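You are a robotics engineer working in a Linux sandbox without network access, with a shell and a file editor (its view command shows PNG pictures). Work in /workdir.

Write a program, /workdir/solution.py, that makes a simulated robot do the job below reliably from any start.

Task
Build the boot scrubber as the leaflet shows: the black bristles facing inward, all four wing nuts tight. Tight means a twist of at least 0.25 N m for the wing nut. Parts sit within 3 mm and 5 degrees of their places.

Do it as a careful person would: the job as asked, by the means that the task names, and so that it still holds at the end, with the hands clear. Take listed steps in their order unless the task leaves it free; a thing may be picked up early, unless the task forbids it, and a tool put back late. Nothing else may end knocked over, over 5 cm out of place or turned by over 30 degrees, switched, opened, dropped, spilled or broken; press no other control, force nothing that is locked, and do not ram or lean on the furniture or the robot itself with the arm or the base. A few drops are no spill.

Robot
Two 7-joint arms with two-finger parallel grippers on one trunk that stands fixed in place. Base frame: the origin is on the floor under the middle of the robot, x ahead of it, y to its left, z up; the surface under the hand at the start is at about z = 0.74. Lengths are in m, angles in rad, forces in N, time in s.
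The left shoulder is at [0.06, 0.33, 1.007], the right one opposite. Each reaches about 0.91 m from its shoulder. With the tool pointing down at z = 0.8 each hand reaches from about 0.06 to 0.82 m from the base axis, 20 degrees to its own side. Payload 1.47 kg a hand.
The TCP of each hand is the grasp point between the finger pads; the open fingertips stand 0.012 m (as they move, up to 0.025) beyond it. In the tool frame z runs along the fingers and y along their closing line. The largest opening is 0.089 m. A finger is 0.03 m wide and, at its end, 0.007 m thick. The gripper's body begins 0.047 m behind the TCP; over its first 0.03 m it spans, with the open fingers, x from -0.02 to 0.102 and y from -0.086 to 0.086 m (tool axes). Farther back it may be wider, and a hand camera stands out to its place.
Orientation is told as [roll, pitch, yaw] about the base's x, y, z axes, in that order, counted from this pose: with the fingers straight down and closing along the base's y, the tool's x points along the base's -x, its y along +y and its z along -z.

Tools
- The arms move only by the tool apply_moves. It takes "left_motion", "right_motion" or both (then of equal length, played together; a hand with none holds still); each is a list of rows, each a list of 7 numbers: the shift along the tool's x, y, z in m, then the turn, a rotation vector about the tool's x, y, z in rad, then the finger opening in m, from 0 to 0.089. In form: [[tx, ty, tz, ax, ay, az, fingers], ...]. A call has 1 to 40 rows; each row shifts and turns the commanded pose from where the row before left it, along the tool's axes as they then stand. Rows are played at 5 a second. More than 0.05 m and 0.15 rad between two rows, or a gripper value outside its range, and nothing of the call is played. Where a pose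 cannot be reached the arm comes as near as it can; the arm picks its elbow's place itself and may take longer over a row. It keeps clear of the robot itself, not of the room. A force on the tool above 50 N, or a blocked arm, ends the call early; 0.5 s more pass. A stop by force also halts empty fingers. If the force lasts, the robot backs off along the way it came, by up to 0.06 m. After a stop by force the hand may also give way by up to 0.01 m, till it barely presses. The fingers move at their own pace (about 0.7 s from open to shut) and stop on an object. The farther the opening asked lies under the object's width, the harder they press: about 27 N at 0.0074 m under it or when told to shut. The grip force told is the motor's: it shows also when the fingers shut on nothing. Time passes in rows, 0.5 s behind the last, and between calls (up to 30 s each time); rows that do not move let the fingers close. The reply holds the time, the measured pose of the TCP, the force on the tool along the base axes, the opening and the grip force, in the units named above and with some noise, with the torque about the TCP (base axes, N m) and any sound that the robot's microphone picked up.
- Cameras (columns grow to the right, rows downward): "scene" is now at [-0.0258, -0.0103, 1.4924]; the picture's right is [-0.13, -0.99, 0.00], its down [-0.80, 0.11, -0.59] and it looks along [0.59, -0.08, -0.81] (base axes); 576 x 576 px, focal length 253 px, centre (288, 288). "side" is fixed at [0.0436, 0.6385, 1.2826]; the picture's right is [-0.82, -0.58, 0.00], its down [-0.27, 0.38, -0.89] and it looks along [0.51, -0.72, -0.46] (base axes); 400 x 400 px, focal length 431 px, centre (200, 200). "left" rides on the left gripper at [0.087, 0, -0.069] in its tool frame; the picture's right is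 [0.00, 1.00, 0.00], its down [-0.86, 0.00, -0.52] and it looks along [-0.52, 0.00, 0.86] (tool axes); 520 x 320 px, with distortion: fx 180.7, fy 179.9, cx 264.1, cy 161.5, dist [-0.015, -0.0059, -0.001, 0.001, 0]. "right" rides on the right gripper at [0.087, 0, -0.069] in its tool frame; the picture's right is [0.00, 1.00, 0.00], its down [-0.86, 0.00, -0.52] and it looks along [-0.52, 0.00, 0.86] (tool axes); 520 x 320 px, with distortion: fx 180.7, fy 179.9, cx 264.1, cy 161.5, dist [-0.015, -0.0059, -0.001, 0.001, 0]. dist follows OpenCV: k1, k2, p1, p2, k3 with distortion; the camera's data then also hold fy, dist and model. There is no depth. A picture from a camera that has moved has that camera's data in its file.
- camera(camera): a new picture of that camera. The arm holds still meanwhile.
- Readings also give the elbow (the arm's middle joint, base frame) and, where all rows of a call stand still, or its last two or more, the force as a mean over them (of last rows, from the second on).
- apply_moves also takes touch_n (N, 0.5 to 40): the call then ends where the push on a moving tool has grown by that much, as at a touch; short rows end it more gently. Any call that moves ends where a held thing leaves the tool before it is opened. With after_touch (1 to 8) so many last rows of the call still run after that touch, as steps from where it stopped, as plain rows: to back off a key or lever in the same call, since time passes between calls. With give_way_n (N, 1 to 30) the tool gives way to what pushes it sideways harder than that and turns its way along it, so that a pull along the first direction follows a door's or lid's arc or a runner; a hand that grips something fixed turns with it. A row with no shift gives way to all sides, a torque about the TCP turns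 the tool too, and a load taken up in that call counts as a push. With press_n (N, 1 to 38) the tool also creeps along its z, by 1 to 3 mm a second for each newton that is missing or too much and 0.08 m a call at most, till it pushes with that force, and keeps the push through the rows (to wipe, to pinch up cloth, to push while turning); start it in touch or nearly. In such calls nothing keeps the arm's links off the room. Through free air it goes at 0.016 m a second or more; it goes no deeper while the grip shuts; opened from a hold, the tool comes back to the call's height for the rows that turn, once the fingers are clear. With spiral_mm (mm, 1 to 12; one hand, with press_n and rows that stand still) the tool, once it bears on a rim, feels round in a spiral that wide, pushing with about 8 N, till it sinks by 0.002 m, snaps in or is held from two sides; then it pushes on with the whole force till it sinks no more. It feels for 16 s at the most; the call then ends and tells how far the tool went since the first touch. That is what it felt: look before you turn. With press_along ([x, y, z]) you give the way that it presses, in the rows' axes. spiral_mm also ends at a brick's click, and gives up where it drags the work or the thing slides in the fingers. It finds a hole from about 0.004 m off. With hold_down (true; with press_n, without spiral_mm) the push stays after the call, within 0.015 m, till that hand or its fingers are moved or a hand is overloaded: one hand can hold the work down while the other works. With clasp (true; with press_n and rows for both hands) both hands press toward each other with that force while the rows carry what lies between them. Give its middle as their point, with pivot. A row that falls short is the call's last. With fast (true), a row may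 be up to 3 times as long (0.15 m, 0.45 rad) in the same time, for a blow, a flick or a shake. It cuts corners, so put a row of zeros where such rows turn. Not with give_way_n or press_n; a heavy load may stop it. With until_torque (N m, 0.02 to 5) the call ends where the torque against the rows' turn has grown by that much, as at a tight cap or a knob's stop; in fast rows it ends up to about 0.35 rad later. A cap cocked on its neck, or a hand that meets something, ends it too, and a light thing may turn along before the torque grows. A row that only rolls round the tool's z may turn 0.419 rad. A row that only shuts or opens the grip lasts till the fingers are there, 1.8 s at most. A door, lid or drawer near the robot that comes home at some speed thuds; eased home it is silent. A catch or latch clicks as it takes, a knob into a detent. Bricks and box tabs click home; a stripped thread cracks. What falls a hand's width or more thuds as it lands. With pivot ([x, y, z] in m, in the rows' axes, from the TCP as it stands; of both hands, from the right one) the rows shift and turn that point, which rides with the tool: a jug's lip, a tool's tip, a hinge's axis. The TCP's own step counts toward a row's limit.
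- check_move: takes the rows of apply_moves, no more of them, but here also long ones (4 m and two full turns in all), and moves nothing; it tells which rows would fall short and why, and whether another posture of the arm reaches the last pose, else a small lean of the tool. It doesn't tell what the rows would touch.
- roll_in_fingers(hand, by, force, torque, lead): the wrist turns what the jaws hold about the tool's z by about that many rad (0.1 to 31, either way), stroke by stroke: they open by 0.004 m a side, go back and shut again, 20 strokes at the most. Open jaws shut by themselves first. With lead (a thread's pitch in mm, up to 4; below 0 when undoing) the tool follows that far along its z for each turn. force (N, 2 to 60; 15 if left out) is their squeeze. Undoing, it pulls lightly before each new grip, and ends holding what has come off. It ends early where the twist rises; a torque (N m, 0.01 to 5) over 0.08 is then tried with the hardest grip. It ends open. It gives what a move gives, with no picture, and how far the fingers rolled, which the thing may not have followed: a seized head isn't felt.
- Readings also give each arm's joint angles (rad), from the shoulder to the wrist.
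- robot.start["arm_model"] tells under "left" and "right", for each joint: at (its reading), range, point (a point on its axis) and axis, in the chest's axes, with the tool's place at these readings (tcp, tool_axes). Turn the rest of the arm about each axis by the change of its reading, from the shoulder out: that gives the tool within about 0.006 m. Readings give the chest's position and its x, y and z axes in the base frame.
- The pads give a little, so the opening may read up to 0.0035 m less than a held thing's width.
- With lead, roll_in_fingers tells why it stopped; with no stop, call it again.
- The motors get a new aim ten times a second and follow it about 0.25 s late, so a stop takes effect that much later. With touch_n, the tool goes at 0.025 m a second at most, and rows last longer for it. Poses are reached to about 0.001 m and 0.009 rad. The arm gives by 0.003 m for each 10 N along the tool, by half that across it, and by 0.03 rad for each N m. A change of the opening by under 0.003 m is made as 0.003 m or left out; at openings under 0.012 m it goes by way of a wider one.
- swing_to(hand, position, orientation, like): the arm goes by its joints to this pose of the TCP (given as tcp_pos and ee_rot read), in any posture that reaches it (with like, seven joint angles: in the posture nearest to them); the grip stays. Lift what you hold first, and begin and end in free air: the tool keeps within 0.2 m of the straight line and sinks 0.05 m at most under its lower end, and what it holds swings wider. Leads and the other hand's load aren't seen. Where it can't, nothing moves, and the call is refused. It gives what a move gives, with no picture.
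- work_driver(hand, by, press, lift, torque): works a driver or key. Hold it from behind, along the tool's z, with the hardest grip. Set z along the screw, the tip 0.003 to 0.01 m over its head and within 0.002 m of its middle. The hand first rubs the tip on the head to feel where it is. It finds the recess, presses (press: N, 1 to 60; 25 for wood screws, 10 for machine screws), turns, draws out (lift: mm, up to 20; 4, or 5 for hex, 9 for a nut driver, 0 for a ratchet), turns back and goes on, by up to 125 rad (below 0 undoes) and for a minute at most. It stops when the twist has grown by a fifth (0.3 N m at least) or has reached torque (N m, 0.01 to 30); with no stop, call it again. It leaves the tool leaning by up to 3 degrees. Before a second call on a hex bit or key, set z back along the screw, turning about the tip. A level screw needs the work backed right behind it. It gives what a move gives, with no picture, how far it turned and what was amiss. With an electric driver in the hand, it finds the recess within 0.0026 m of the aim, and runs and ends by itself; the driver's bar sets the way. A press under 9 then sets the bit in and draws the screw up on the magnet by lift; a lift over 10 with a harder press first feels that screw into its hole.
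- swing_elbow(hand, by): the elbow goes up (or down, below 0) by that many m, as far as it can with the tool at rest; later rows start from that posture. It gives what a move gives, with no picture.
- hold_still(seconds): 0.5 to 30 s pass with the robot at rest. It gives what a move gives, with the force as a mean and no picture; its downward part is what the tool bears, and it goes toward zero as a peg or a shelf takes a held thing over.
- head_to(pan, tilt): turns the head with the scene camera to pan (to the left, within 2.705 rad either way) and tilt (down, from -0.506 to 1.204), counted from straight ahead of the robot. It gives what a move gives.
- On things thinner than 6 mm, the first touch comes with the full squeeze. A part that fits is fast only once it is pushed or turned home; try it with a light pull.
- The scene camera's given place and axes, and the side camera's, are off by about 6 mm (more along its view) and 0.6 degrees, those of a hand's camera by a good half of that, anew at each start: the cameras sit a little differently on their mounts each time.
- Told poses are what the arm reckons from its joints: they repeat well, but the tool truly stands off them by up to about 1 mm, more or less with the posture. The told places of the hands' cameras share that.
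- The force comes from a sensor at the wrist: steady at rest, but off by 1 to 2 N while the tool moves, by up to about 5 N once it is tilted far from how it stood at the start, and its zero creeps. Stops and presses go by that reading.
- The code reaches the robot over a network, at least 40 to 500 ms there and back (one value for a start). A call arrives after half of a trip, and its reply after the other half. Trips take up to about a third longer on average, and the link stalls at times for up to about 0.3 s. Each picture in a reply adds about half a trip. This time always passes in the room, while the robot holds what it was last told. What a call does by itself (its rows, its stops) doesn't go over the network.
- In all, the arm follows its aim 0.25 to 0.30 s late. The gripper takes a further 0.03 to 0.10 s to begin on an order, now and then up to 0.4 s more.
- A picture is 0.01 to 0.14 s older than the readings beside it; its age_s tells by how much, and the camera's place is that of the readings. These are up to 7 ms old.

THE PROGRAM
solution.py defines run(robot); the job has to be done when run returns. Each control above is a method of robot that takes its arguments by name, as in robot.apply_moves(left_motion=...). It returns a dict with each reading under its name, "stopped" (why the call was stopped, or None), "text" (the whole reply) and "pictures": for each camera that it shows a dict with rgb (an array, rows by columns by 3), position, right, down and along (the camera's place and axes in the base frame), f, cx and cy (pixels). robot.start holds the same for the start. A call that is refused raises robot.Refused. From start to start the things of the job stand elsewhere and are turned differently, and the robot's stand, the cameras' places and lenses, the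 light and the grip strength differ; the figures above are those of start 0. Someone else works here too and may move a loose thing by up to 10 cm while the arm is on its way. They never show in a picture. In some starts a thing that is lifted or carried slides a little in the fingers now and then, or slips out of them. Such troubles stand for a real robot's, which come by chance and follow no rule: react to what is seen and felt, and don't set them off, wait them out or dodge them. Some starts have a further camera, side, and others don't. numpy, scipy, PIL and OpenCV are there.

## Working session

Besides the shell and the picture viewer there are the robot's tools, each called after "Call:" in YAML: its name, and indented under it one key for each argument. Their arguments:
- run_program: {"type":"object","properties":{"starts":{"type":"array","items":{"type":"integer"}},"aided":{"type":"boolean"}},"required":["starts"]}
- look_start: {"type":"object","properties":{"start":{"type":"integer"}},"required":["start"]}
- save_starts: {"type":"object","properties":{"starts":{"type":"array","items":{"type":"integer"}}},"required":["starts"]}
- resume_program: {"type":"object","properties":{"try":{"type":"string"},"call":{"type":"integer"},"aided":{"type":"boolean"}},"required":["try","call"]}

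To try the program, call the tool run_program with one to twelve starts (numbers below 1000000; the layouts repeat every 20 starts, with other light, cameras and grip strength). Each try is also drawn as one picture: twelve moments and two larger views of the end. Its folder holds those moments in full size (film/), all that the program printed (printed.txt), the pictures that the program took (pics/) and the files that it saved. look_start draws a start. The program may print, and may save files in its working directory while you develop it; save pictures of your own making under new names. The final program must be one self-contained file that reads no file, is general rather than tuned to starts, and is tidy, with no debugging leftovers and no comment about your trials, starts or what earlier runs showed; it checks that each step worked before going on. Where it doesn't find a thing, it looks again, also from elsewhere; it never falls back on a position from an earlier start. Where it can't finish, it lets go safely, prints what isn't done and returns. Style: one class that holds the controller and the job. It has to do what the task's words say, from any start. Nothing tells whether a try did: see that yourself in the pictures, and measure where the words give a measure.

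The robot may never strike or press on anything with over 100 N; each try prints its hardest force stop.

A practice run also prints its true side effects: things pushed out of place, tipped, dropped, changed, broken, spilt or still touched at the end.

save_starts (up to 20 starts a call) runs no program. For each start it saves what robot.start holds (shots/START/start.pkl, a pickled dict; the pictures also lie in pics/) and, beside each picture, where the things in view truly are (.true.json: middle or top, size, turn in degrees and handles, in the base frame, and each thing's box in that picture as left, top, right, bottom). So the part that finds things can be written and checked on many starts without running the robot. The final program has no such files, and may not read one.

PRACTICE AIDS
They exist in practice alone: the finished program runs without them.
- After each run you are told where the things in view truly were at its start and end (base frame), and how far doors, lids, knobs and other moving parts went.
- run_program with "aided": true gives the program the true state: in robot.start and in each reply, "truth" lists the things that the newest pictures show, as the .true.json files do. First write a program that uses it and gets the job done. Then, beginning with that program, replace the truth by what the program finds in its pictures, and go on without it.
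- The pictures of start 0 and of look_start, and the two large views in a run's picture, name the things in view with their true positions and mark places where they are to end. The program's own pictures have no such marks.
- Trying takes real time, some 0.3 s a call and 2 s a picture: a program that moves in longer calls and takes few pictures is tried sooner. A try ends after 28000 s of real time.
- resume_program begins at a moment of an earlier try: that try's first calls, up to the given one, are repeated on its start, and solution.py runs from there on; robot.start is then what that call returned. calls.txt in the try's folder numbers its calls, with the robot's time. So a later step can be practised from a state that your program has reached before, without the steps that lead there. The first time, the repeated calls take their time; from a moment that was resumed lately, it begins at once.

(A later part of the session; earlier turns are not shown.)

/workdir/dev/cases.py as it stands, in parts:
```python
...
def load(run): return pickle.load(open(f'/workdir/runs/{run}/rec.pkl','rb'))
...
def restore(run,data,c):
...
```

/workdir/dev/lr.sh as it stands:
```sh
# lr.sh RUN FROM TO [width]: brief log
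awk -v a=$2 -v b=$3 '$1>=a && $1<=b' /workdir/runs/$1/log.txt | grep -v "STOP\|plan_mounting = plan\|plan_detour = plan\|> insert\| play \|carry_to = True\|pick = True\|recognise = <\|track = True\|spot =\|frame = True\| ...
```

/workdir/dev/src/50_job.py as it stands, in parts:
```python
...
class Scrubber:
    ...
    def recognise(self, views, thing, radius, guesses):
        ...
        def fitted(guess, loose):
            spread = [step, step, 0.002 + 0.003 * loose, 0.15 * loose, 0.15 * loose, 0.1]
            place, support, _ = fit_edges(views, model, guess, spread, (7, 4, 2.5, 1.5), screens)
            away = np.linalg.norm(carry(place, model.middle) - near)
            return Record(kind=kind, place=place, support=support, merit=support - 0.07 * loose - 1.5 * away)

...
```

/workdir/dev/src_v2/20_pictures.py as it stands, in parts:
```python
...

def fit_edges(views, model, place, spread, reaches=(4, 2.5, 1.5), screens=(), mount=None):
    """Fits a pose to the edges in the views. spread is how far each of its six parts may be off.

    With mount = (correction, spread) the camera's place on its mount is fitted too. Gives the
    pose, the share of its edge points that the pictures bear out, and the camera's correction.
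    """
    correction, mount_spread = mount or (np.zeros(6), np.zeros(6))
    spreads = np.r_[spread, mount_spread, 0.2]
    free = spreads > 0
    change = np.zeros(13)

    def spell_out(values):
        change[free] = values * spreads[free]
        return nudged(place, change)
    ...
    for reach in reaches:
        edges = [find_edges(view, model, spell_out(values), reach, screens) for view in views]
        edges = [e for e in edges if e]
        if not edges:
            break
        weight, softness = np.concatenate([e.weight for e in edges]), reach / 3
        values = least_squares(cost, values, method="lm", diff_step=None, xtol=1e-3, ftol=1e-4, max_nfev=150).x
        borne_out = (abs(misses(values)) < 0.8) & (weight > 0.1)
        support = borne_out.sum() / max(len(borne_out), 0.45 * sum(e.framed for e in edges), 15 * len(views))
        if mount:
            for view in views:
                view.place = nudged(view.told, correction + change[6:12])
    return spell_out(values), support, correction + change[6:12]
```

```bash
cd /workdir/dev; diff <(sed -n '/def insert/,/def seat_of/p' src_v2/50_job.py) <(sed -n '/def insert/,/def seat_of/p' src/50_job.py); diff <(sed -n '/def track_frame/,/choosing/p' src_v2/50_job.py) <(sed -n '/def track_frame/,/choosing/p' src/50_job.py); cat pv.py; cat tt.py
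```

```text
import sys, os, cv2, numpy as np
def files(run): return [f'/workdir/runs/{run}/pics/'+f for f in sorted(os.listdir(f'/workdir/runs/{run}/pics'), key=lambda f:int(f.split('_')[0])) if f.endswith('png') and not f.startswith('000')]
if __name__=='__main__':
    ims=[]
    for a in sys.argv[1:]:
        if '_start' in a: fs=files(a); run=a; continue
        im=cv2.imread(fs[int(a)-1]); im=cv2.resize(im,(780,480) if im.shape[1]==520 else (480,480),interpolation=cv2.INTER_CUBIC); cv2.putText(im,run+' p'+a,(3,14),0,.5,(0,255,255),1); ims.append(im)
    M=np.zeros((-(-len(ims)//2)*480,1560 if len(ims)>1 else 780,3),np.uint8)
    for k,i in enumerate(ims): M[k//2*480:k//2*480+480,k%2*780:k%2*780+i.shape[1]]=i
    cv2.imwrite('/workdir/view/a0.png',M)
import pickle,sys,numpy as np
st,rec,cases=pickle.load(open(f'/workdir/runs/{sys.argv[1]}/rec.pkl','rb'))
name=sys.argv[2]; seen=[]
for i,(n,k,r) in enumerate([(0,0,st)]+rec):
    if isinstance(r,dict):
        for o in r.get('truth') or []:
            if name in o['name']:
                key=np.r_[o['centre'],o['tilt']/3000]
                if not any(np.abs(key-q).max()<0.0075 for q in seen): seen.append(key); print(i,o['centre'],o['yaw'],o['tilt'])
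```

```bash
cd /workdir/dev; for r in ../runs/012_start*; do echo $r; grep -A6 "> insert side" $r/log.txt | grep track_frame | sed 's/frame<.*> cpu//' | cut -c1-110; done; diff src_v2/20_pictures.py src/20_pictures.py; diff src_v2/10_shapes.py src/10_shapes.py; python pv.py 014_start45 77 70 014_start43 73 66
```

```text
../runs/012_start0
 149 p 41    318    track_frame = True 0.0 sup [0.89] 1
 151 p 42    320    track_frame = True 0.0 sup [0.87] 1
 183 p 49    392    track_frame = True 0.0 sup [0.86] 1
 185 p 50    397    track_frame = True 0.0 sup [0.83] 1
../runs/012_start12
 155 p 44    316    track_frame = True 0.0 sup [0.75] 1
 157 p 45    320    track_frame = True 0.0 sup [0.7] 1
 189 p 52    391    track_frame = True 0.0 sup [0.84] 1
 191 p 53    393    track_frame = True 0.0 sup [0.85] 1
../runs/012_start17
  51 p 17    120    track_frame = True 0.0 sup [0.89] 1
  53 p 18    124    track_frame = True 0.0 sup [0.82] 1
  87 p 25    201    track_frame = True 0.0 sup [0.76] 1
  89 p 26    204    track_frame = True 0.0 sup [0.69] 1
../runs/012_start2
 211 p 53    434    track_frame = True 0.0 sup [0.91] 1
 213 p 54    438    track_frame = True 0.0 sup [0.93] 1
 265 p 65    546    track_frame = True 0.0 sup [0.79] 1
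 267 p 66    549    track_frame = True 0.0 sup [0.77] 1
../runs/012_start3
  48 p 17    127    track_frame = True 0.0 sup [0.84] 1
  50 p 18    131    track_frame = True 0.0 sup [0.84] 1
  83 p 25    208    track_frame = True 0.0 sup [0.86] 1
  85 p 26    212    track_frame = True 0.0 sup [0.82] 1
../runs/012_start5
 160 p 44    345    track_frame = True 0.0 sup [0.86] 1
 162 p 45    348    track_frame = True 0.0 sup [0.88] 1
 197 p 52    435    track_frame = True 0.0 sup [0.81] 1
 199 p 53    438    track_frame = True 0.0 sup [0.81] 1
../runs/012_start7
 155 p 42    291    track_frame = True 0.0 sup [0.87] 1
 157 p 43    294    track_frame = True 0.0 sup [0.87] 1
 191 p 50    363    track_frame = True 0.0 sup [0.81] 1
 193 p 51    366    track_frame = True 0.0 sup [0.82] 1
../runs/012_start8
  52 p 17    126    track_frame = True 0.0 sup [0.89] 1
  54 p 18    128    track_frame = True 0.0 sup [0.82] 1
  91 p 25    214    track_frame = True 0.0 sup [0.85] 1
  93 p 26    217    track_frame = True 0.0 sup [0.83] 1
143a144,147
> 
> def hand_points(opening):
>     return np.vstack([solid.wire for solid in hand_solids(round(1000 * opening))])
> 
```

View /workdir/view/a0.png

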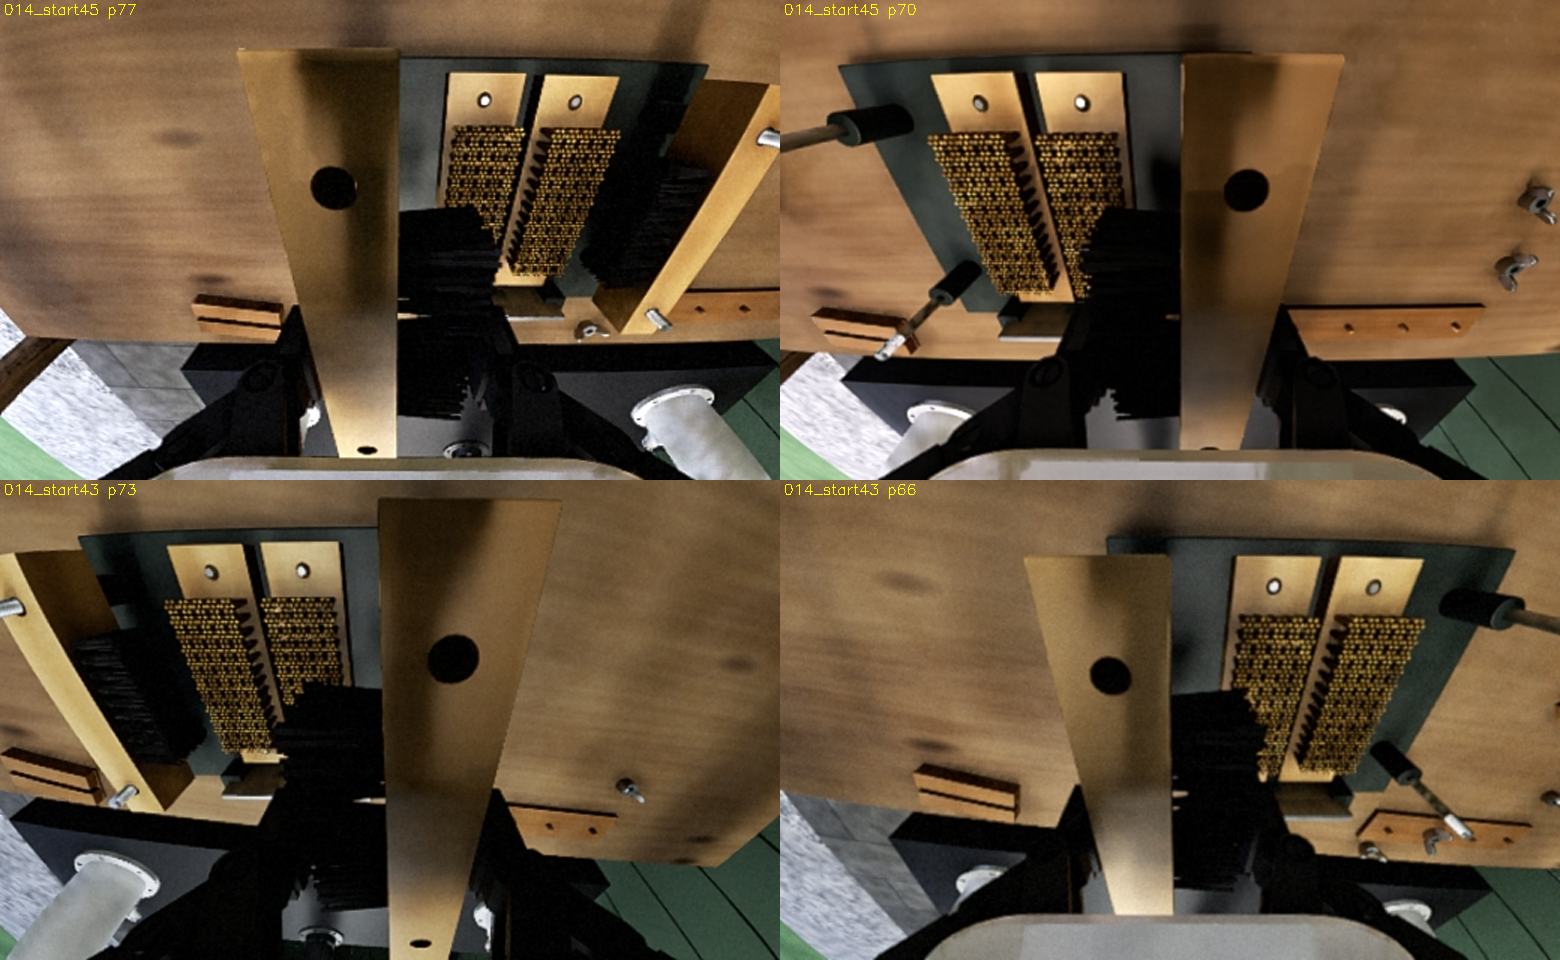

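```bash
cd /workdir/dev; python - <<'E'
p='src/20_pictures.py'; s=open(p).read()
s=s.replace("def fit_edges(views, model, place, spread, reaches=(4, 2.5, 1.5), screens=(), mount=None):","def fit_edges(views, model, place, spread, reaches=(4, 2.5, 1.5), screens=(), mount=None, in_sight=0.0):")
s=s.replace("0.45 * sum(e.framed for e in edges)","in_sight * sum(e.framed for e in edges)")
s=s.replace("""    With mount = (correction, spread) the camera's place on its mount is fitted too. Gives the
    pose, the share of its edge points that the pictures bear out, and the camera's correction.
""","""    With mount = (correction, spread) the camera's place on its mount is fitted too. Gives the pose, the share of
    its visible edge points that the pictures bear out, and the camera's correction. The share is marked down where
    the screens leave less than in_sight of the edges to be seen.
""")
open(p,'w').write(s)
p='src/50_job.py'; s=open(p).read()
s=s.replace("fit_edges(views, model, guess, spread, (7, 4, 2.5, 1.5), screens)","fit_edges(views, model, guess, spread, (7, 4, 2.5, 1.5), screens, in_sight=0.45)")
open(p,'w').write(s)
E
awk '$1>=118 && $1<=260' ../runs/014_start40/log.txt | grep -v "STOP\|recognise\|seat_of\|plan_\|CHECK" | sed 's/mud bar/B/g; s/cpu.*//; s/  */ /g' | cut -c1-230
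```

```text
 118 p 38 274 inspect = True B<0.5228 0.4548 0.7414 y76.5 t89.9> ERR[-0.3 0.5 -1.6] tt90 
 121 p 38 274 > pick B<0.5228 0.4548 0.7414 y76.5 t89.9> plan(left c7.3 seatNone ax2 w0.040 op0.066 gc1.8 <0.5352 0.4098 0.7652 y76.6 t168.5> tw4.4 -> <0.4600 0.0000 0.9600 y-0.0 t135.0> tw3.5)
 123 p 39 281 track = True B<0.5225 0.4543 0.7418 y76.8 t89.9> ERR[-0.6 0.1 -1.1] tt90 
 124 p 39 283 play 2 {'touch_n': 6} z0.7756 w0.0660 F [-0.4, 0.5, 0.1] T [-0.05, -0.06, -0.01] tw4.42
 125 p 39 285 play 7 {'touch_n': 4} z0.7620 w0.0660 F [-0.1, 0.1, 0.9] T [-0.03, -0.05, 0.0] tw4.41
 129 p 39 292 pick = False B<0.5225 0.4543 0.7418 y76.8 t89.9> 
 133 p 41 298 inspect = True B<0.5655 0.4438 0.7383 y-103.4 t84.4> ERR[-1.3 0.1 -2.5] tt90 
 136 p 41 298 > pick B<0.5655 0.4438 0.7383 y-103.4 t84.4> plan(left c7.5 seatNone ax2 w0.040 op0.066 gc1.6 <0.5375 0.4136 0.7645 y-103.7 t174.4> tw1.2 -> <0.4600 0.0000 0.9600 y-0.0 t135.0> tw3.5)
 138 p 42 308 track = True B<0.5669 0.4455 0.7383 y-103.3 t84.3> ERR[ 0.1 1.7 -2.4] tt90 
 139 p 42 310 play 2 {'touch_n': 6} z0.7717 w0.0656 F [-0.4, 0.5, 0.3] T [-0.06, -0.07, 0.0] tw1.19
 140 p 42 312 play 7 {'touch_n': 4} z0.7632 w0.0656 F [-0.7, 1.3, 2.0] T [-0.09, -0.06, 0.0] tw1.19
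 144 p 42 320 pick = False B<0.5669 0.4455 0.7383 y-103.3 t84.3> 
 148 p 44 326 inspect = True B<0.5514 0.4484 0.7393 y-107.0 t88.4> ERR[-0.1 1. -3.1] tt90 
 151 p 44 326 > pick B<0.5514 0.4484 0.7393 y-107.0 t88.4> plan(left c7.2 seatNone ax2 w0.040 op0.066 gc1.8 <0.5425 0.4939 0.7644 y-106.7 t168.4> tw0.9 -> <0.4600 0.0000 0.9600 y-0.0 t135.0> tw3.5)
 153 p 45 334 track = True B<0.5507 0.4463 0.7391 y-106.5 t88.5> ERR[-0.9 -1.3 -3.4] tt90 
 154 p 45 336 play 2 {'touch_n': 6} z0.7753 w0.0660 F [-0.4, 0.2, 0.4] T [0.0, -0.06, 0.01] tw0.89
 155 p 45 338 play 8 {'touch_n': 4} z0.7627 w0.0660 F [-0.2, 0.7, 1.8] T [-0.02, -0.08, 0.02] tw0.90
 160 p 45 346 pick = False B<0.5507 0.4463 0.7391 y-106.5 t88.5> 
 164 p 47 354 inspect = True B<0.5509 0.4476 0.7396 y-106.9 t87.9> ERR[-0.7 -0.9 -2.6] tt90 
 166 p 47 354 > pick B<0.5509 0.4476 0.7396 y-106.9 t87.9> plan(left c7.3 seatNone ax2 w0.040 op0.066 gc1.6 <0.5197 0.4194 0.7627 y-106.9 t177.9> tw1.1 -> <0.4600 0.0000 0.9600 y-0.0 t135.0> tw3.5)
 168 p 48 361 track = True B<0.5516 0.4507 0.7395 y-106.9 t88.0> ERR[ 0.1 2.3 -2.7] tt90 
 169 p 48 363 play 2 {'touch_n': 6} z0.7686 w0.0656 F [-0.5, 0.7, 0.4] T [-0.09, -0.07, 0.0] tw1.08
 170 p 48 365 play 6 {'touch_n': 4} z0.7606 w0.0656 F [-0.7, 1.4, 2.0] T [-0.1, -0.06, 0.0] tw1.09
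 174 p 48 371 pick = False B<0.5516 0.4507 0.7395 y-106.9 t88.0> 
 178 p 50 378 inspect = True B<0.5511 0.4479 0.7393 y-107.6 t88.2> ERR[-0.4 -0.3 -3. ] tt90 
 180 p 50 378 > pick B<0.5511 0.4479 0.7393 y-107.6 t88.2> plan(left c7.2 seatNone ax2 w0.045 op0.071 gc1.6 <0.5411 0.4888 0.7621 y-107.5 t178.2> tw1.0 -> <0.4600 0.0000 0.9600 y-0.0 t135.0> tw3.5)
 182 p 51 386 track = True B<0.5509 0.4482 0.7392 y-107.5 t88.3> ERR[-0.5 -0. -3.2] tt90 
 183 p 51 388 play 2 {'touch_n': 6} z0.7685 w0.0696 F [-0.2, 0.5, 0.0] T [-0.04, -0.02, -0.01] tw0.95
 185 p 51 391 play 6 {'touch_n': 4} z0.7596 w0.0696 F [-1.3, 0.7, 1.8] T [-0.06, -0.1, -0.02] tw0.96
 190 p 52 397 measure_hold = True B<0.5503 0.4484 0.7577 y-107.4 t88.2> hold<-0.0361 -0.0221 -0.0246 y-179.9 t90.0> ERR[-0.2 1.1 -3.6] tt90 
 190 p 52 397 pick = True B<0.5503 0.4484 0.7577 y-107.4 t88.2> hold<-0.0361 -0.0221 -0.0246 y-179.9 t90.0> 
 190 p 52 397 > pass_on B<0.5503 0.4484 0.7577 y-107.4 t88.2> plan(left c7.2 seatNone ax2 w0.045 op0.071 gc1.6 <0.5411 0.4888 0.7621 y-107.5 t178.2> tw1.0 -> <0.4600 0.0000 0.9600 y-0.0 t135.0> tw3.5)
 191 p 52 406 carry_to = True B<0.4949 -0.0019 0.9264 y-0.8 t45.0> hold<-0.0361 -0.0221 -0.0246 y-179.9 t90.0> 
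 192 p 53 406 measure_hold = True B<0.4947 -0.0006 0.9264 y-0.8 t45.1> hold<-0.0359 -0.0230 -0.0236 y-179.8 t90.0> ERR[-1.3 -0.6 -0.7] tt134 
 194 p 53 418 play 17 {'touch_n': 5} z0.9610 w0.0324 F [0.9, -1.1, 0.3] T [0.08, 0.02, 0.13] tw3.41
 198 p 53 430 pass_on = plan(right c2.0 seat0 ax1 w0.006 op0.032 gc2.3 <0.0360 0.0000 0.0506 y0.0 t180.0> tw4.8 -> <0.5142 -0.1516 0.8027 y-1.2 t179.9> tw3.5) B<0.4947 -0.0006 0.9264 y-0.8 t45.1> hold<0.0360 0.0000 -0.0506 y180.0 
 198 p 53 430 > insert B<0.4947 -0.0006 0.9264 y-0.8 t45.1> plan(right c2.0 seat0 ax1 w0.006 op0.032 gc2.3 <0.0360 0.0000 0.0506 y0.0 t180.0> tw4.8 -> <0.5142 -0.1516 0.8027 y-1.2 t179.9> tw3.5)
 199 p 53 434 carry_to = True B<0.4777 -0.1505 0.8139 y-1.2 t0.6> hold<0.0360 0.0000 -0.0506 y180.0 t0.0> 
 200 p 54 434 measure_hold = True B<0.4776 -0.1513 0.8033 y-0.9 t0.7> hold<0.0360 0.0008 -0.0612 y-179.7 t0.3> ERR[ -1.2 -0.5 -12.2] tt180 
 200 p 54 434 track_frame = True frame<0.4815 -0.0406 0.7401 y88.9 t0.1> 
 201 p 54 437 play 5 {'touch_n': 5} z0.8462 w0.0060 F [0.6, -0.4, 0.8] T [0.06, -0.03, 0.02] tw3.54
 202 p 55 437 measure_hold = True B<0.4796 -0.1515 0.7839 y-0.8 t0.3> hold<0.0360 0.0008 -0.0621 y-179.6 t0.3> ERR[ -1.5 -0.6 -13.6] tt180 
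 202 p 55 437 track_frame = True frame<0.4817 -0.0410 0.7401 y88.9 t0.1> 
 204 p 55 444 play 33 {'touch_n': 4} z0.8285 w0.0060 F [-0.2, -0.8, 0.6] T [0.0, -0.02, 0.08] tw3.55
 205 p 55 450 play 27 {'touch_n': 15} z0.8279 w0.0060 F [-0.5, -0.3, 3.6] T [0.01, -0.19, 0.09] tw3.55
 206 p 55 451 play 17 {'touch_n': 4} z0.8279 w0.0060 F [-0.7, -1.1, 1.9] T [0.03, -0.13, -0.01] tw3.55
 206 p 55 451 lower = 0.0137 
 206 p 55 451 insert = True B<0.4801 -0.1511 0.7656 y-1.2 t0.6> hold<0.0360 0.0008 -0.0621 y-179.6 t0.3> 
 212 p 57 463 track_frame = True frame<0.4815 -0.0405 0.7401 y88.9 t0.1> 
 212 p 57 463 inspect = True B<0.4848 -0.1507 0.7652 y-0.8 t11.2> ERR[ 0.5 -0.3 -0.7] tt168 
 214 p 57 463 > pick B<0.4848 -0.1507 0.7652 y-0.8 t11.2> plan(right c0.7 seat0 ax1 w0.006 op0.032 gc0.2 <0.4765 -0.1499 0.8067 y-0.8 t168.5> tw3.6 -> <0.4794 -0.1505 0.7944 y-1.1 t179.7> tw3.6)
 216 p 58 470 track = True B<0.4842 -0.1512 0.7653 y-0.7 t11.1> ERR[-0.1 -0.8 -0.6] tt168 
 217 p 58 472 play 2 {'touch_n': 6} z0.8403 w0.0320 F [0.5, -0.3, 0.6] T [0.04, 0.07, 0.02] tw3.63
 218 p 58 475 play 7 {'touch_n': 6} z0.8070 w0.0316 F [0.5, -0.4, 0.8] T [0.06, 0.09, 0.03] tw3.62
 221 p 59 478 measure_hold = True B<0.4836 -0.1515 0.7753 y-0.5 t11.3> hold<0.0021 0.0006 -0.0511 y-179.7 t0.4> ERR[ -0.8 -0.1 -10.7] tt168 
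 221 p 59 478 pick = True B<0.4836 -0.1515 0.7753 y-0.5 t11.3> hold<0.0021 0.0006 -0.0511 y-179.7 t0.4> 
 221 p 59 478 > insert B<0.4836 -0.1515 0.7753 y-0.5 t11.3> plan(right c0.7 seat0 ax1 w0.006 op0.032 gc0.2 <0.4765 -0.1499 0.8067 y-0.8 t168.5> tw3.6 -> <0.4794 -0.1505 0.7944 y-1.1 t179.7> tw3.6)
 222 p 59 481 carry_to = True B<0.4794 -0.1512 0.8127 y-0.9 t0.2> hold<0.0021 0.0006 -0.0511 y-179.7 t0.4> 
 223 p 60 481 measure_hold = True B<0.4794 -0.1520 0.7984 y-1.1 t0.2> hold<0.0021 0.0014 -0.0654 y-179.9 t0.4> ERR[ -3.5 -1. -24.1] tt180 
 223 p 60 481 track_frame = True frame<0.4811 -0.0406 0.7401 y88.9 t0.1> 
 224 p 60 484 play 4 {'touch_n': 5} z0.8502 w0.0060 F [0.5, -0.4, -2.3] T [0.05, 0.07, 0.01] tw3.57
 225 p 61 484 measure_hold = True B<0.4788 -0.1506 0.7845 y-1.2 t0.1> hold<0.0021 0.0017 -0.0657 y-180.0 t0.4> ERR[ -3.1 -1.5 -25. ] tt180 
 225 p 61 484 track_frame = True frame<0.4815 -0.0409 0.7401 y88.9 t0.1> 
 227 p 61 492 play 33 {'touch_n': 4} z0.8205 w0.0060 F [0.3, -0.4, -2.3] T [0.05, 0.05, 0.03] tw3.57
 228 p 61 499 play 27 {'touch_n': 15} z0.8197 w0.0060 F [0.4, -0.6, -2.5] T [0.01, 0.05, 0.03] tw3.57
 229 p 61 500 play 5 {'touch_n': 4} z0.8195 w0.0060 F [0.2, -1.1, -1.9] T [0.03, 0.06, 0.07] tw3.57
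 229 p 61 500 lower = 0.0018 
 229 p 61 500 insert = True B<0.4799 -0.1516 0.7538 y-1.3 t0.1> hold<0.0021 0.0017 -0.0657 y-180.0 t0.4> 
 235 p 63 510 track_frame = True frame<0.4815 -0.0406 0.7401 y88.9 t0.1> 
 235 p 63 510 inspect = True B<0.4866 -0.1511 0.7654 y179.1 t11.6> ERR[ 1.1 0.4 -0.6] tt168 
 237 p 63 510 > pick B<0.4866 -0.1511 0.7654 y179.1 t11.6> plan(right c0.7 seat0 ax1 w0.006 op0.032 gc0.2 <0.4781 -0.1501 0.8068 y-0.9 t168.5> tw3.6 -> <0.4796 -0.1506 0.7944 y-1.1 t179.8> tw3.6)
 239 p 64 518 track = True B<0.4861 -0.1516 0.7655 y179.4 t11.6> ERR[ 0.6 -0.1 -0.5] tt168 
 240 p 64 520 play 2 {'touch_n': 6} z0.8398 w0.0320 F [0.7, -0.4, 0.8] T [0.07, 0.1, 0.03] tw3.63
 241 p 64 522 play 7 {'touch_n': 6} z0.8068 w0.0320 F [0.6, -0.3, 0.6] T [0.03, 0.1, 0.02] tw3.62
 244 p 65 526 measure_hold = True B<0.4860 -0.1528 0.7693 y179.2 t11.7> hold<0.0025 0.0012 -0.0569 y-0.0 t0.1> ERR[ 0.5 -1.3 -15.7] tt168 
 244 p 65 526 pick = True B<0.4860 -0.1528 0.7693 y179.2 t11.7> hold<0.0025 0.0012 -0.0569 y-0.0 t0.1> 
 244 p 65 526 > insert B<0.4860 -0.1528 0.7693 y179.2 t11.7> plan(right c0.7 seat0 ax1 w0.006 op0.032 gc0.2 <0.4781 -0.1501 0.8068 y-0.9 t168.5> tw3.6 -> <0.4796 -0.1506 0.7944 y-1.1 t179.8> tw3.6)
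 245 p 65 529 carry_to = True B<0.4804 -0.1510 0.8127 y179.2 t0.4> hold<0.0025 0.0012 -0.0569 y-0.0 t0.1> 
 246 p 66 529 measure_hold = True B<0.4803 -0.1514 0.8053 y179.2 t0.4> hold<0.0026 0.0016 -0.0644 y0.0 t0.1> ERR[ -2.6 -1.3 -22.2] tt180 
 246 p 66 529 track_frame = True frame<0.4815 -0.0407 0.7401 y88.9 t0.1> 
 247 p 66 532 play 5 {'touch_n': 5} z0.8503 w0.0060 F [0.8, -0.2, -2.5] T [0.03, 0.08, 0.02] tw3.56
 248 p 67 532 measure_hold = True B<0.4795 -0.1506 0.7863 y179.2 t0.3> hold<0.0027 0.0015 -0.0640 y0.1 t0.1> ERR[ -2.6 -0.7 -21.2] tt179 
 248 p 67 532 track_frame = True frame<0.4815 -0.0406 0.7401 y88.9 t0.1> 
 250 p 67 540 play 32 {'touch_n': 4} z0.8215 w0.0060 F [0.3, -0.3, -2.5] T [0.05, 0.06, 0.02] tw3.57
 251 p 67 546 play 27 {'touch_n': 15} z0.8207 w0.0060 F [-0.3, -2.8, 0.4] T [-0.05, -0.03, 0.1] tw3.57
 252 p 67 548 play 8 {'touch_n': 4} z0.8198 w0.0060 F [0.4, -0.6, -2.4] T [0.03, 0.08, 0.04] tw3.57
 252 p 67 548 lower = 0.0037 
 252 p 67 548 insert = True B<0.4792 -0.1513 0.7558 y178.9 t0.5> hold<0.0027 0.0015 -0.0640 y0.1 t0.1> 
 258 p 69 558 track_frame = True frame<0.4816 -0.0404 0.7401 y89.0 t0.1> 
 258 p 69 558 inspect = True B<0.4852 -0.1506 0.7650 y178.9 t11.1> ERR[ 0.9 0.8 -0.9] tt168 
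 259 p 69 558 > pick B<0.4852 -0.1506 0.7650 y178.9 t11.1> plan(right c0.7 seat0 ax1 w0.006 op0.032 gc0.0 <0.4809 -0.1500 0.8035 y-1.3 t179.2> tw3.6 -> <0.4828 -0.1505 0.7906 y-1.0 t168.9> tw3.5)
```

```bash
cd /workdir/dev; python pv.py 014_start40 54 60 66 53
```

```text
(no output)
```

View /workdir/view/a0.png

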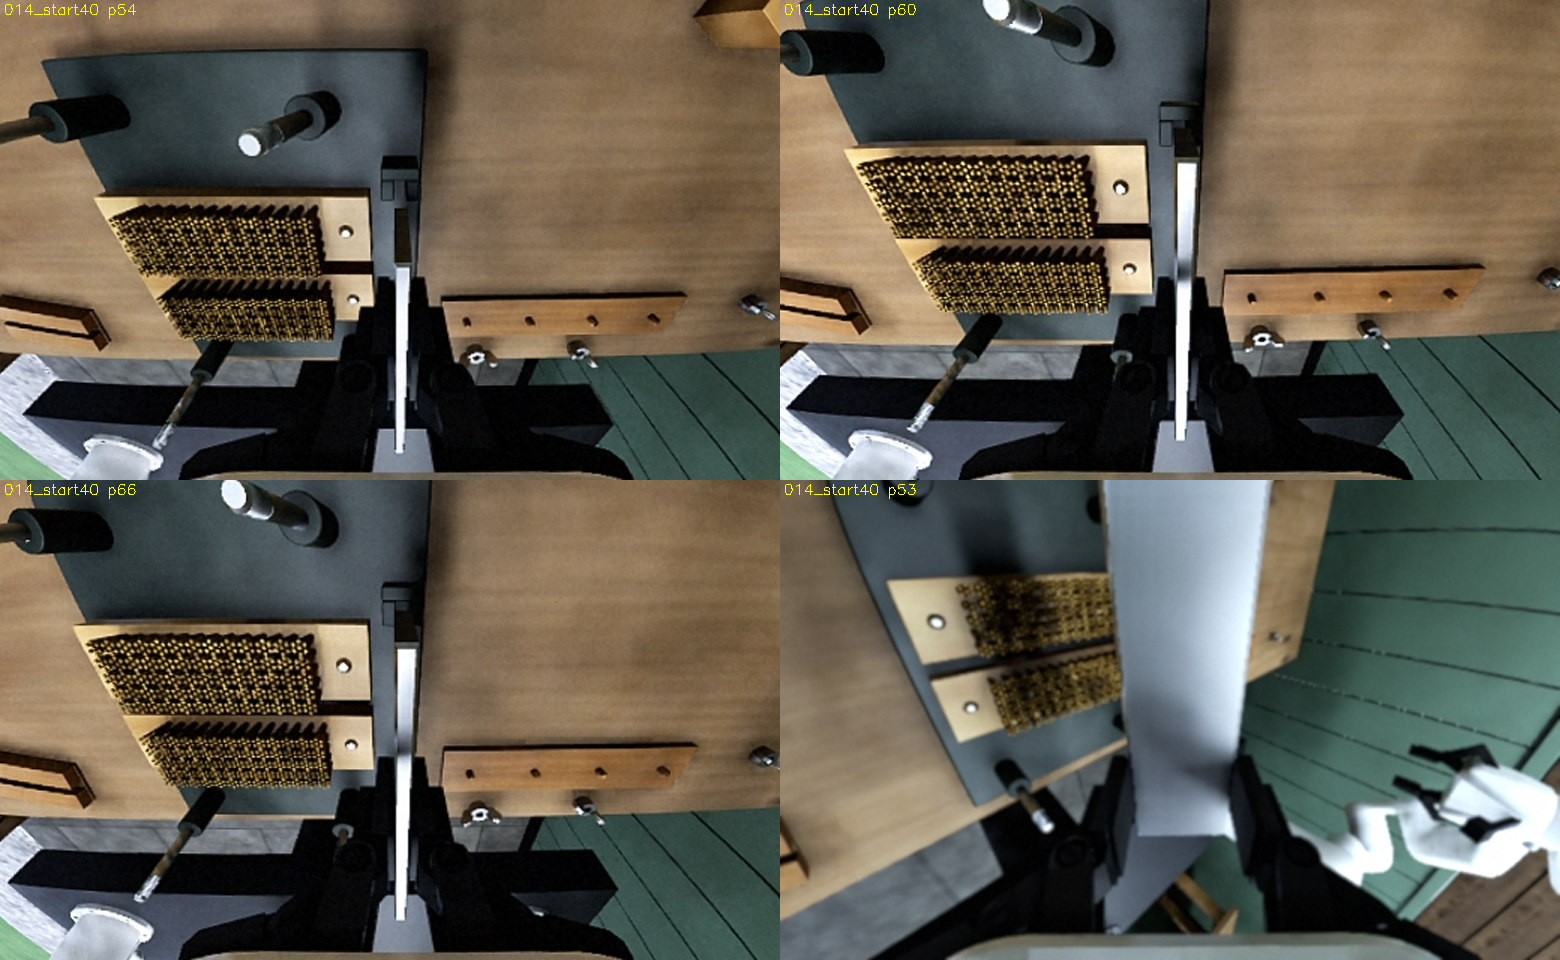

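```bash
cd /workdir/dev; grep -h "measure_hold.*mud bar" ../runs/01[0-4]_start*/log.txt | sed 's/.*hold</</; s/cpu[0-9.]*//' | cut -c1-130 | awk '{print}' | head -70
```

```text
<0.0032 0.0000 -0.0554 y-0.1 t4.6> ERR[ 0.5 -0.7 -9. ] tt0  sup [0.75, 0.67, 0.75, 0.71, 0.77, 0.68, 0.57, 0.78] 10
<0.0018 -0.0002 -0.0554 y-0.2 t7.1> ERR[ 1.9 -0.2 -8.7] tt4  sup [0.89] 1
<0.0018 -0.0006 -0.0564 y-0.1 t7.7> ERR[ 3.   0.3 -9.4] tt7  sup [0.86] 1
<0.0021 -0.0005 -0.0569 y-0.2 t8.2> ERR[ 2.9  0.2 -9.9] tt7  sup [0.81] 1
<0.0024 -0.0004 -0.0573 y-0.2 t9.3> ERR[  3.3   0.1 -10.5] tt7  sup [0.97] 1
<0.0033 -0.0005 -0.0571 y-0.2 t10.4> ERR[  3.   -0.1 -10.7] tt7  sup [0.95] 1
<0.0046 -0.0004 -0.0565 y-0.2 t11.6> ERR[  2.7  -0.  -11. ] tt7  sup [0.89] 1
<0.0061 -0.0005 -0.0559 y-0.2 t13.2> ERR[  1.5  -0.2 -11.2] tt7  sup [0.95] 1
<0.0087 -0.0006 -0.0547 y-0.2 t11.8> ERR[ -0.4  -0.1 -14.3] tt7  sup [0.95] 1
<0.0097 -0.0006 -0.0565 y-0.2 t14.6> ERR[ -0.1   0.5 -18.4] tt0  sup [0.95] 1
<0.0020 0.0000 -0.0560 y-0.1 t2.2> ERR[ 6.6 -0.6 -9.4] tt0  sup [0.76, 0.79, 0.78, 0.83] 4
<0.0041 -0.0001 -0.0605 y-0.6 t4.5> ERR[  2.9   0.  -13.5] tt2  sup [0.76, 0.74, 0.67, 0.82] 4
<0.0045 0.0001 -0.0539 y0.1 t8.9> ERR[ 6.5 -0.9 -8.8] tt12  sup [0.71, 0.64, 0.62, 0.75, 0.6, 0.76, 0.74, 0.69] 30
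<0.0066 -0.0009 -0.0700 y-0.3 t12.3> ERR[  8.3   0.8 -27.7] tt13  sup [0.63, 0.69, 0.64, 0.64, 0.92] 5
<0.0098 -0.0001 -0.0485 y0.4 t14.8> ERR[ -3.9  -0.1 -15.7] tt12  sup [1.0] 1
<0.0076 0.0004 -0.0489 y0.4 t15.2> ERR[  2.9  -0.1 -15. ] tt3  sup [0.9] 1
<0.0103 -0.0001 -0.0459 y0.5 t17.5> ERR[ -0.2  -0.3 -13. ] tt3  sup [0.88] 1
<0.0124 -0.0020 -0.0486 y0.9 t19.2> ERR[  0.1   1.2 -16.5] tt5  sup [0.94] 1
<0.0024 0.0001 -0.0512 y-179.7 t4.5> ERR[-0.7 -0.3 -4.7] tt0  sup [0.75, 0.7, 0.84] 3
<0.0009 0.0002 -0.0519 y-179.9 t2.0> ERR[ 0.6 -0.3 -5.5] tt4  sup [0.99] 1
<0.0026 0.0002 -0.0521 y-179.8 t1.7> ERR[-1.8 -0.1 -5.7] tt2  sup [0.81] 1
<-0.0005 0.0002 -0.0594 y-0.5 t1.8> ERR[  0.2   3.  -14.9] tt0  sup [0.58, 0.67, 0.62, 0.76, 0.65, 0.57, 0.55, 0.73] 36
<0.0013 -0.0005 -0.0642 y-0.4 t4.9> ERR[  1.    1.5 -20.1] tt2  sup [0.7, 0.73, 0.7, 0.7, 0.77, 0.7, 0.67, 0.73] 10
<0.0161 -0.0001 -0.0657 y-0.6 t13.7> ERR[  1.1  10.5 -22.9] tt5  sup [0.77, 0.61, 0.71, 0.65, 0.74, 0.76, 0.67, 0.63] 21
<0.0160 -0.0002 -0.0616 y-0.3 t19.4> ERR[  1.1   5.5 -19.6] tt4  sup [0.83] 1
<0.0162 -0.0000 -0.0596 y-0.1 t25.7> ERR[  0.5   1.  -17.6] tt7  sup [0.89] 1
<0.0163 0.0003 -0.0606 y-0.2 t31.2> ERR[ -0.4  -4.5 -18.5] tt7  sup [0.94] 1
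<0.0162 0.0002 -0.0612 y-0.1 t33.9> ERR[ -0.9  -8.1 -18.3] tt7  sup [0.9] 1
<0.0017 0.0002 -0.0427 y179.7 t5.3> ERR[ 0.1  3.8 -7.1] tt7  sup [0.77, 0.75, 0.63, 0.69, 0.73, 0.68, 0.64, 0.69] 22
<0.0015 0.0006 -0.0430 y179.6 t5.2> ERR[ 0.6  5.2 -6.8] tt2  sup [0.8] 1
<-0.0032 0.0005 -0.0408 y-180.0 t15.9> ERR[ 0.1  1.3 -5. ] tt12  sup [0.52, 0.61, 0.56, 0.64, 0.65, 0.61, 0.51, 0.49] 36
<0.0040 0.0007 -0.0447 y179.4 t19.3> ERR[ 1.5  9.7 -9.3] tt13  sup [0.59, 0.66, 0.61, 0.64, 0.66, 0.59, 0.53, 0.74] 36
<-0.0062 0.0007 -0.0403 y-179.5 t22.5> ERR[-0.7  0.1 -7.2] tt12  sup [0.62, 0.69, 0.55, 0.39, 0.33, 0.54, 0.69, 0.37] 36
<-0.0072 -0.0003 -0.0356 y180.0 t30.2> ERR[ 0.2  0.2 -4.2] tt13  sup [0.6, 0.87] 2
<0.0006 0.0002 -0.0399 y179.2 t29.6> ERR[ 1.3  9.5 -4.1] tt0  sup [0.63, 0.42, 0.49, 0.71, 0.71, 0.63, 0.57, 0.76] 36
<-0.0021 0.0002 -0.0486 y179.9 t1.5> ERR[ 0.4  1.2 -1.9] tt0  sup [0.66, 0.72, 0.64, 0.66, 0.6, 0.61, 0.58, 0.53] 36
<-0.0007 -0.0003 -0.0550 y-179.8 t5.6> ERR[ 0.   1.8 -8.6] tt2  sup [0.7, 0.68, 0.69, 0.7, 0.71, 0.66, 0.62, 0.64] 36
<0.0069 -0.0000 -0.0569 y179.4 t16.2> ERR[  0.6  -0.4 -11.8] tt5  sup [0.78, 0.55, 0.82] 3
<0.0113 -0.0001 -0.0604 y179.6 t19.0> ERR[  0.1  -1.7 -16.1] tt5  sup [0.83] 1
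<0.0124 0.0005 -0.0621 y179.4 t23.4> ERR[  1.1   0.4 -17.9] tt6  sup [0.89] 1
<-0.0322 0.0005 -0.0522 y-179.7 t10.6> ERR[-2.   0.9 -7.7] tt7  sup [0.83] 1
<-0.0301 0.0001 -0.0726 y179.7 t18.0> ERR[  0.1  -1.3 -10. ] tt1  sup [0.73, 0.51, 0.75, 0.76, 0.8] 5
<-0.0284 0.0001 -0.0808 y179.9 t22.1> ERR[ -0.4  -6.2 -13.3] tt1  sup [0.86] 1
<-0.0281 0.0004 -0.0849 y179.9 t22.7> ERR[ -0.5  -7.9 -16.3] tt0  sup [0.92] 1
<-0.0273 0.0002 -0.0898 y179.9 t23.1> ERR[ -0.9 -10.  -20.1] tt0  sup [0.94] 1
<-0.0269 0.0000 -0.0933 y179.8 t23.1> ERR[ -1.9 -11.5 -23.1] tt1  sup [0.94] 1
<-0.0268 0.0002 -0.0973 y179.9 t24.1> ERR[ -1.9 -13.6 -26.3] tt1  sup [1.0] 1
<-0.0257 0.0002 -0.0964 y179.9 t26.2> ERR[ -2.2 -13.8 -25.3] tt1  sup [1.0] 1
<-0.0232 0.0002 -0.0948 y180.0 t24.7> ERR[ -1.5 -11.7 -22.6] tt1  sup [1.0] 1
<-0.0237 0.0002 -0.0947 y179.8 t25.5> ERR[ -1.8 -12.1 -22.4] tt1  sup [1.0] 1
<-0.0235 0.0002 -0.0946 y179.9 t26.1> ERR[ -1.3 -12.9 -22.8] tt1  sup [1.0] 1
<-0.0002 -0.0002 -0.0501 y-179.8 t0.5> ERR[-0.6  0.5 -3.5] tt0  sup [0.76, 0.67, 0.54, 0.71, 0.72, 0.74, 0.55, 0.71] 36
<-0.0013 -0.0001 -0.0494 y-179.7 t0.7> ERR[-0.2  0.4 -3.2] tt0  sup [0.78, 0.72, 0.78, 0.78, 0.66, 0.79, 0.78, 0.71] 36
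<-0.0038 0.0000 -0.0537 y-179.7 t6.7> ERR[-0.3  6.5 -8.1] tt0  sup [0.64, 0.53, 0.69, 0.67, 0.64, 0.67, 0.78, 0.65] 16
<0.0025 0.0002 -0.0598 y179.8 t18.3> ERR[ -0.4   5.7 -14.2] tt3  sup [0.76, 0.62, 0.84] 3
<0.0073 0.0004 -0.0645 y179.8 t26.6> ERR[ -1.    7.6 -18.7] tt4  sup [0.86] 1
<0.0030 0.0005 -0.0514 y-0.1 t9.7> ERR[ -1.1   8.4 -17. ] tt0  sup [0.59, 0.72, 0.79, 0.78, 0.79, 0.54, 0.64, 0.67] 12
<-0.0050 0.0005 -0.0378 y-0.1 t12.4> ERR[ 0.3  0.9 -3.1] tt12  sup [0.79, 0.75, 0.6, 0.8, 0.76, 0.76, 0.62, 0.61] 36
<-0.0044 0.0007 -0.0431 y0.1 t12.1> ERR[-0.8  2.8 -3.5] tt0  sup [0.74, 0.73, 0.73, 0.76, 0.78, 0.72, 0.64, 0.7] 36
<-0.0155 0.0005 -0.0534 y0.3 t21.3> ERR[  0.7  -3.2 -16. ] tt0  sup [0.61, 0.63, 0.5, 0.63, 0.49, 0.55, 0.64, 0.62] 36
<-0.0054 -0.0002 -0.0509 y-179.7 t6.1> ERR[ 2.3 -7.7 -5.5] tt0  sup [0.62, 0.58, 0.63, 0.68, 0.68, 0.6, 0.64, 0.72] 19
<-0.0046 -0.0003 -0.0554 y-179.8 t9.9> ERR[ 1.8 -8.9 -9.9] tt6  sup [0.79, 0.74, 0.67, 0.71, 0.68, 0.61, 0.64, 0.76] 36
<0.0062 -0.0000 -0.0572 y-179.8 t29.1> ERR[  1.8  -7.1 -14.3] tt13  sup [0.71, 0.51, 0.85] 3
<0.0086 0.0002 -0.0621 y179.6 t31.1> ERR[  1.9  -7.5 -19.1] tt13  sup [0.71, 0.77, 0.74, 0.82] 4
<0.0047 -0.0000 -0.0620 y179.9 t28.0> ERR[  1.9 -10.1 -17.8] tt12  sup [0.78, 0.81] 2
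<0.0080 0.0001 -0.0596 y179.9 t32.3> ERR[  1.9  -8.4 -17. ] tt12  sup [0.85] 1
<0.0101 0.0000 -0.0598 y179.8 t34.2> ERR[  1.2  -8.1 -17.4] tt12  sup [0.83] 1
<0.0121 0.0002 -0.0706 y179.5 t33.8> ERR[  1.2  -9.2 -28.3] tt12  sup [0.74, 0.71, 0.8, 0.75, 0.87] 5
<0.0159 0.0005 -0.0713 y-179.9 t34.3> ERR[  0.6  -7.3 -30.8] tt11  sup [0.86] 1
<0.0049 0.0006 -0.0654 y-179.8 t3.3> ERR[ -2.3   2.9 -14.8] tt20  sup [0.72, 0.65, 0.69, 0.7, 0.79, 0.65, 0.64, 0.68] 36
```

```bash
cd /workdir/dev; ls ../runs | tr '\n' ' '; cat > t_bar.py <<'E'
from cases import *
import glob,os
runs=[os.path.basename(r) for r in sorted(glob.glob('/workdir/runs/01[1-9]_start*'))]
out=[]
for run in runs:
    try: data=load(run)
    except Exception as e: continue
    for c in data[2]:
        if c['name']=='measure_hold' and c['args'][1].kind=='mud bar':
            o=[o for o in c['truth'] if o['name']=='mud bar']
            if not o: continue
            job,a=restore(run,data,c); out.append((run,c['n'],job.readings,a,o[0]))
pickle.dump(out,open('/tmp/bar.pkl','wb')); print(len(out)); print(out[0][4])
E
python t_bar.py
```

```text
002_start1 003_start0 004_start0 005_start0 006_start10 006_start11 006_start15 006_start4 006_start6 006_start9 007_start20 007_start21 007_start22 007_start23 007_start25 007_start27 007_start28 007_start32 007_start33 007_start34 007_start36 007_start37 008_start2 008_start4 009_start1 009_start12 009_start13 009_start14 009_start16 009_start2 009_start3 009_start4 009_start5 009_start8 010_start0 010_start2 010_start3 010_start5 011_start0 011_start17 011_start2 011_start3 011_start5 011_start7 011_start8 012_start0 012_start12 012_start17 012_start2 012_start3 012_start5 012_start7 012_start8 013_start10 013_start11 013_start15 013_start4 013_start6 013_start9 014_start40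 014_start43 014_start45 014_start48 53
{'name': 'mud bar', 'centre': [0.393, 0.215, 0.786], 'size': [0.14, 0.006, 0.045], 'yaw': -101.0, 'tilt': 0, 'foot_top_z': [0.763, 0.808]}
```

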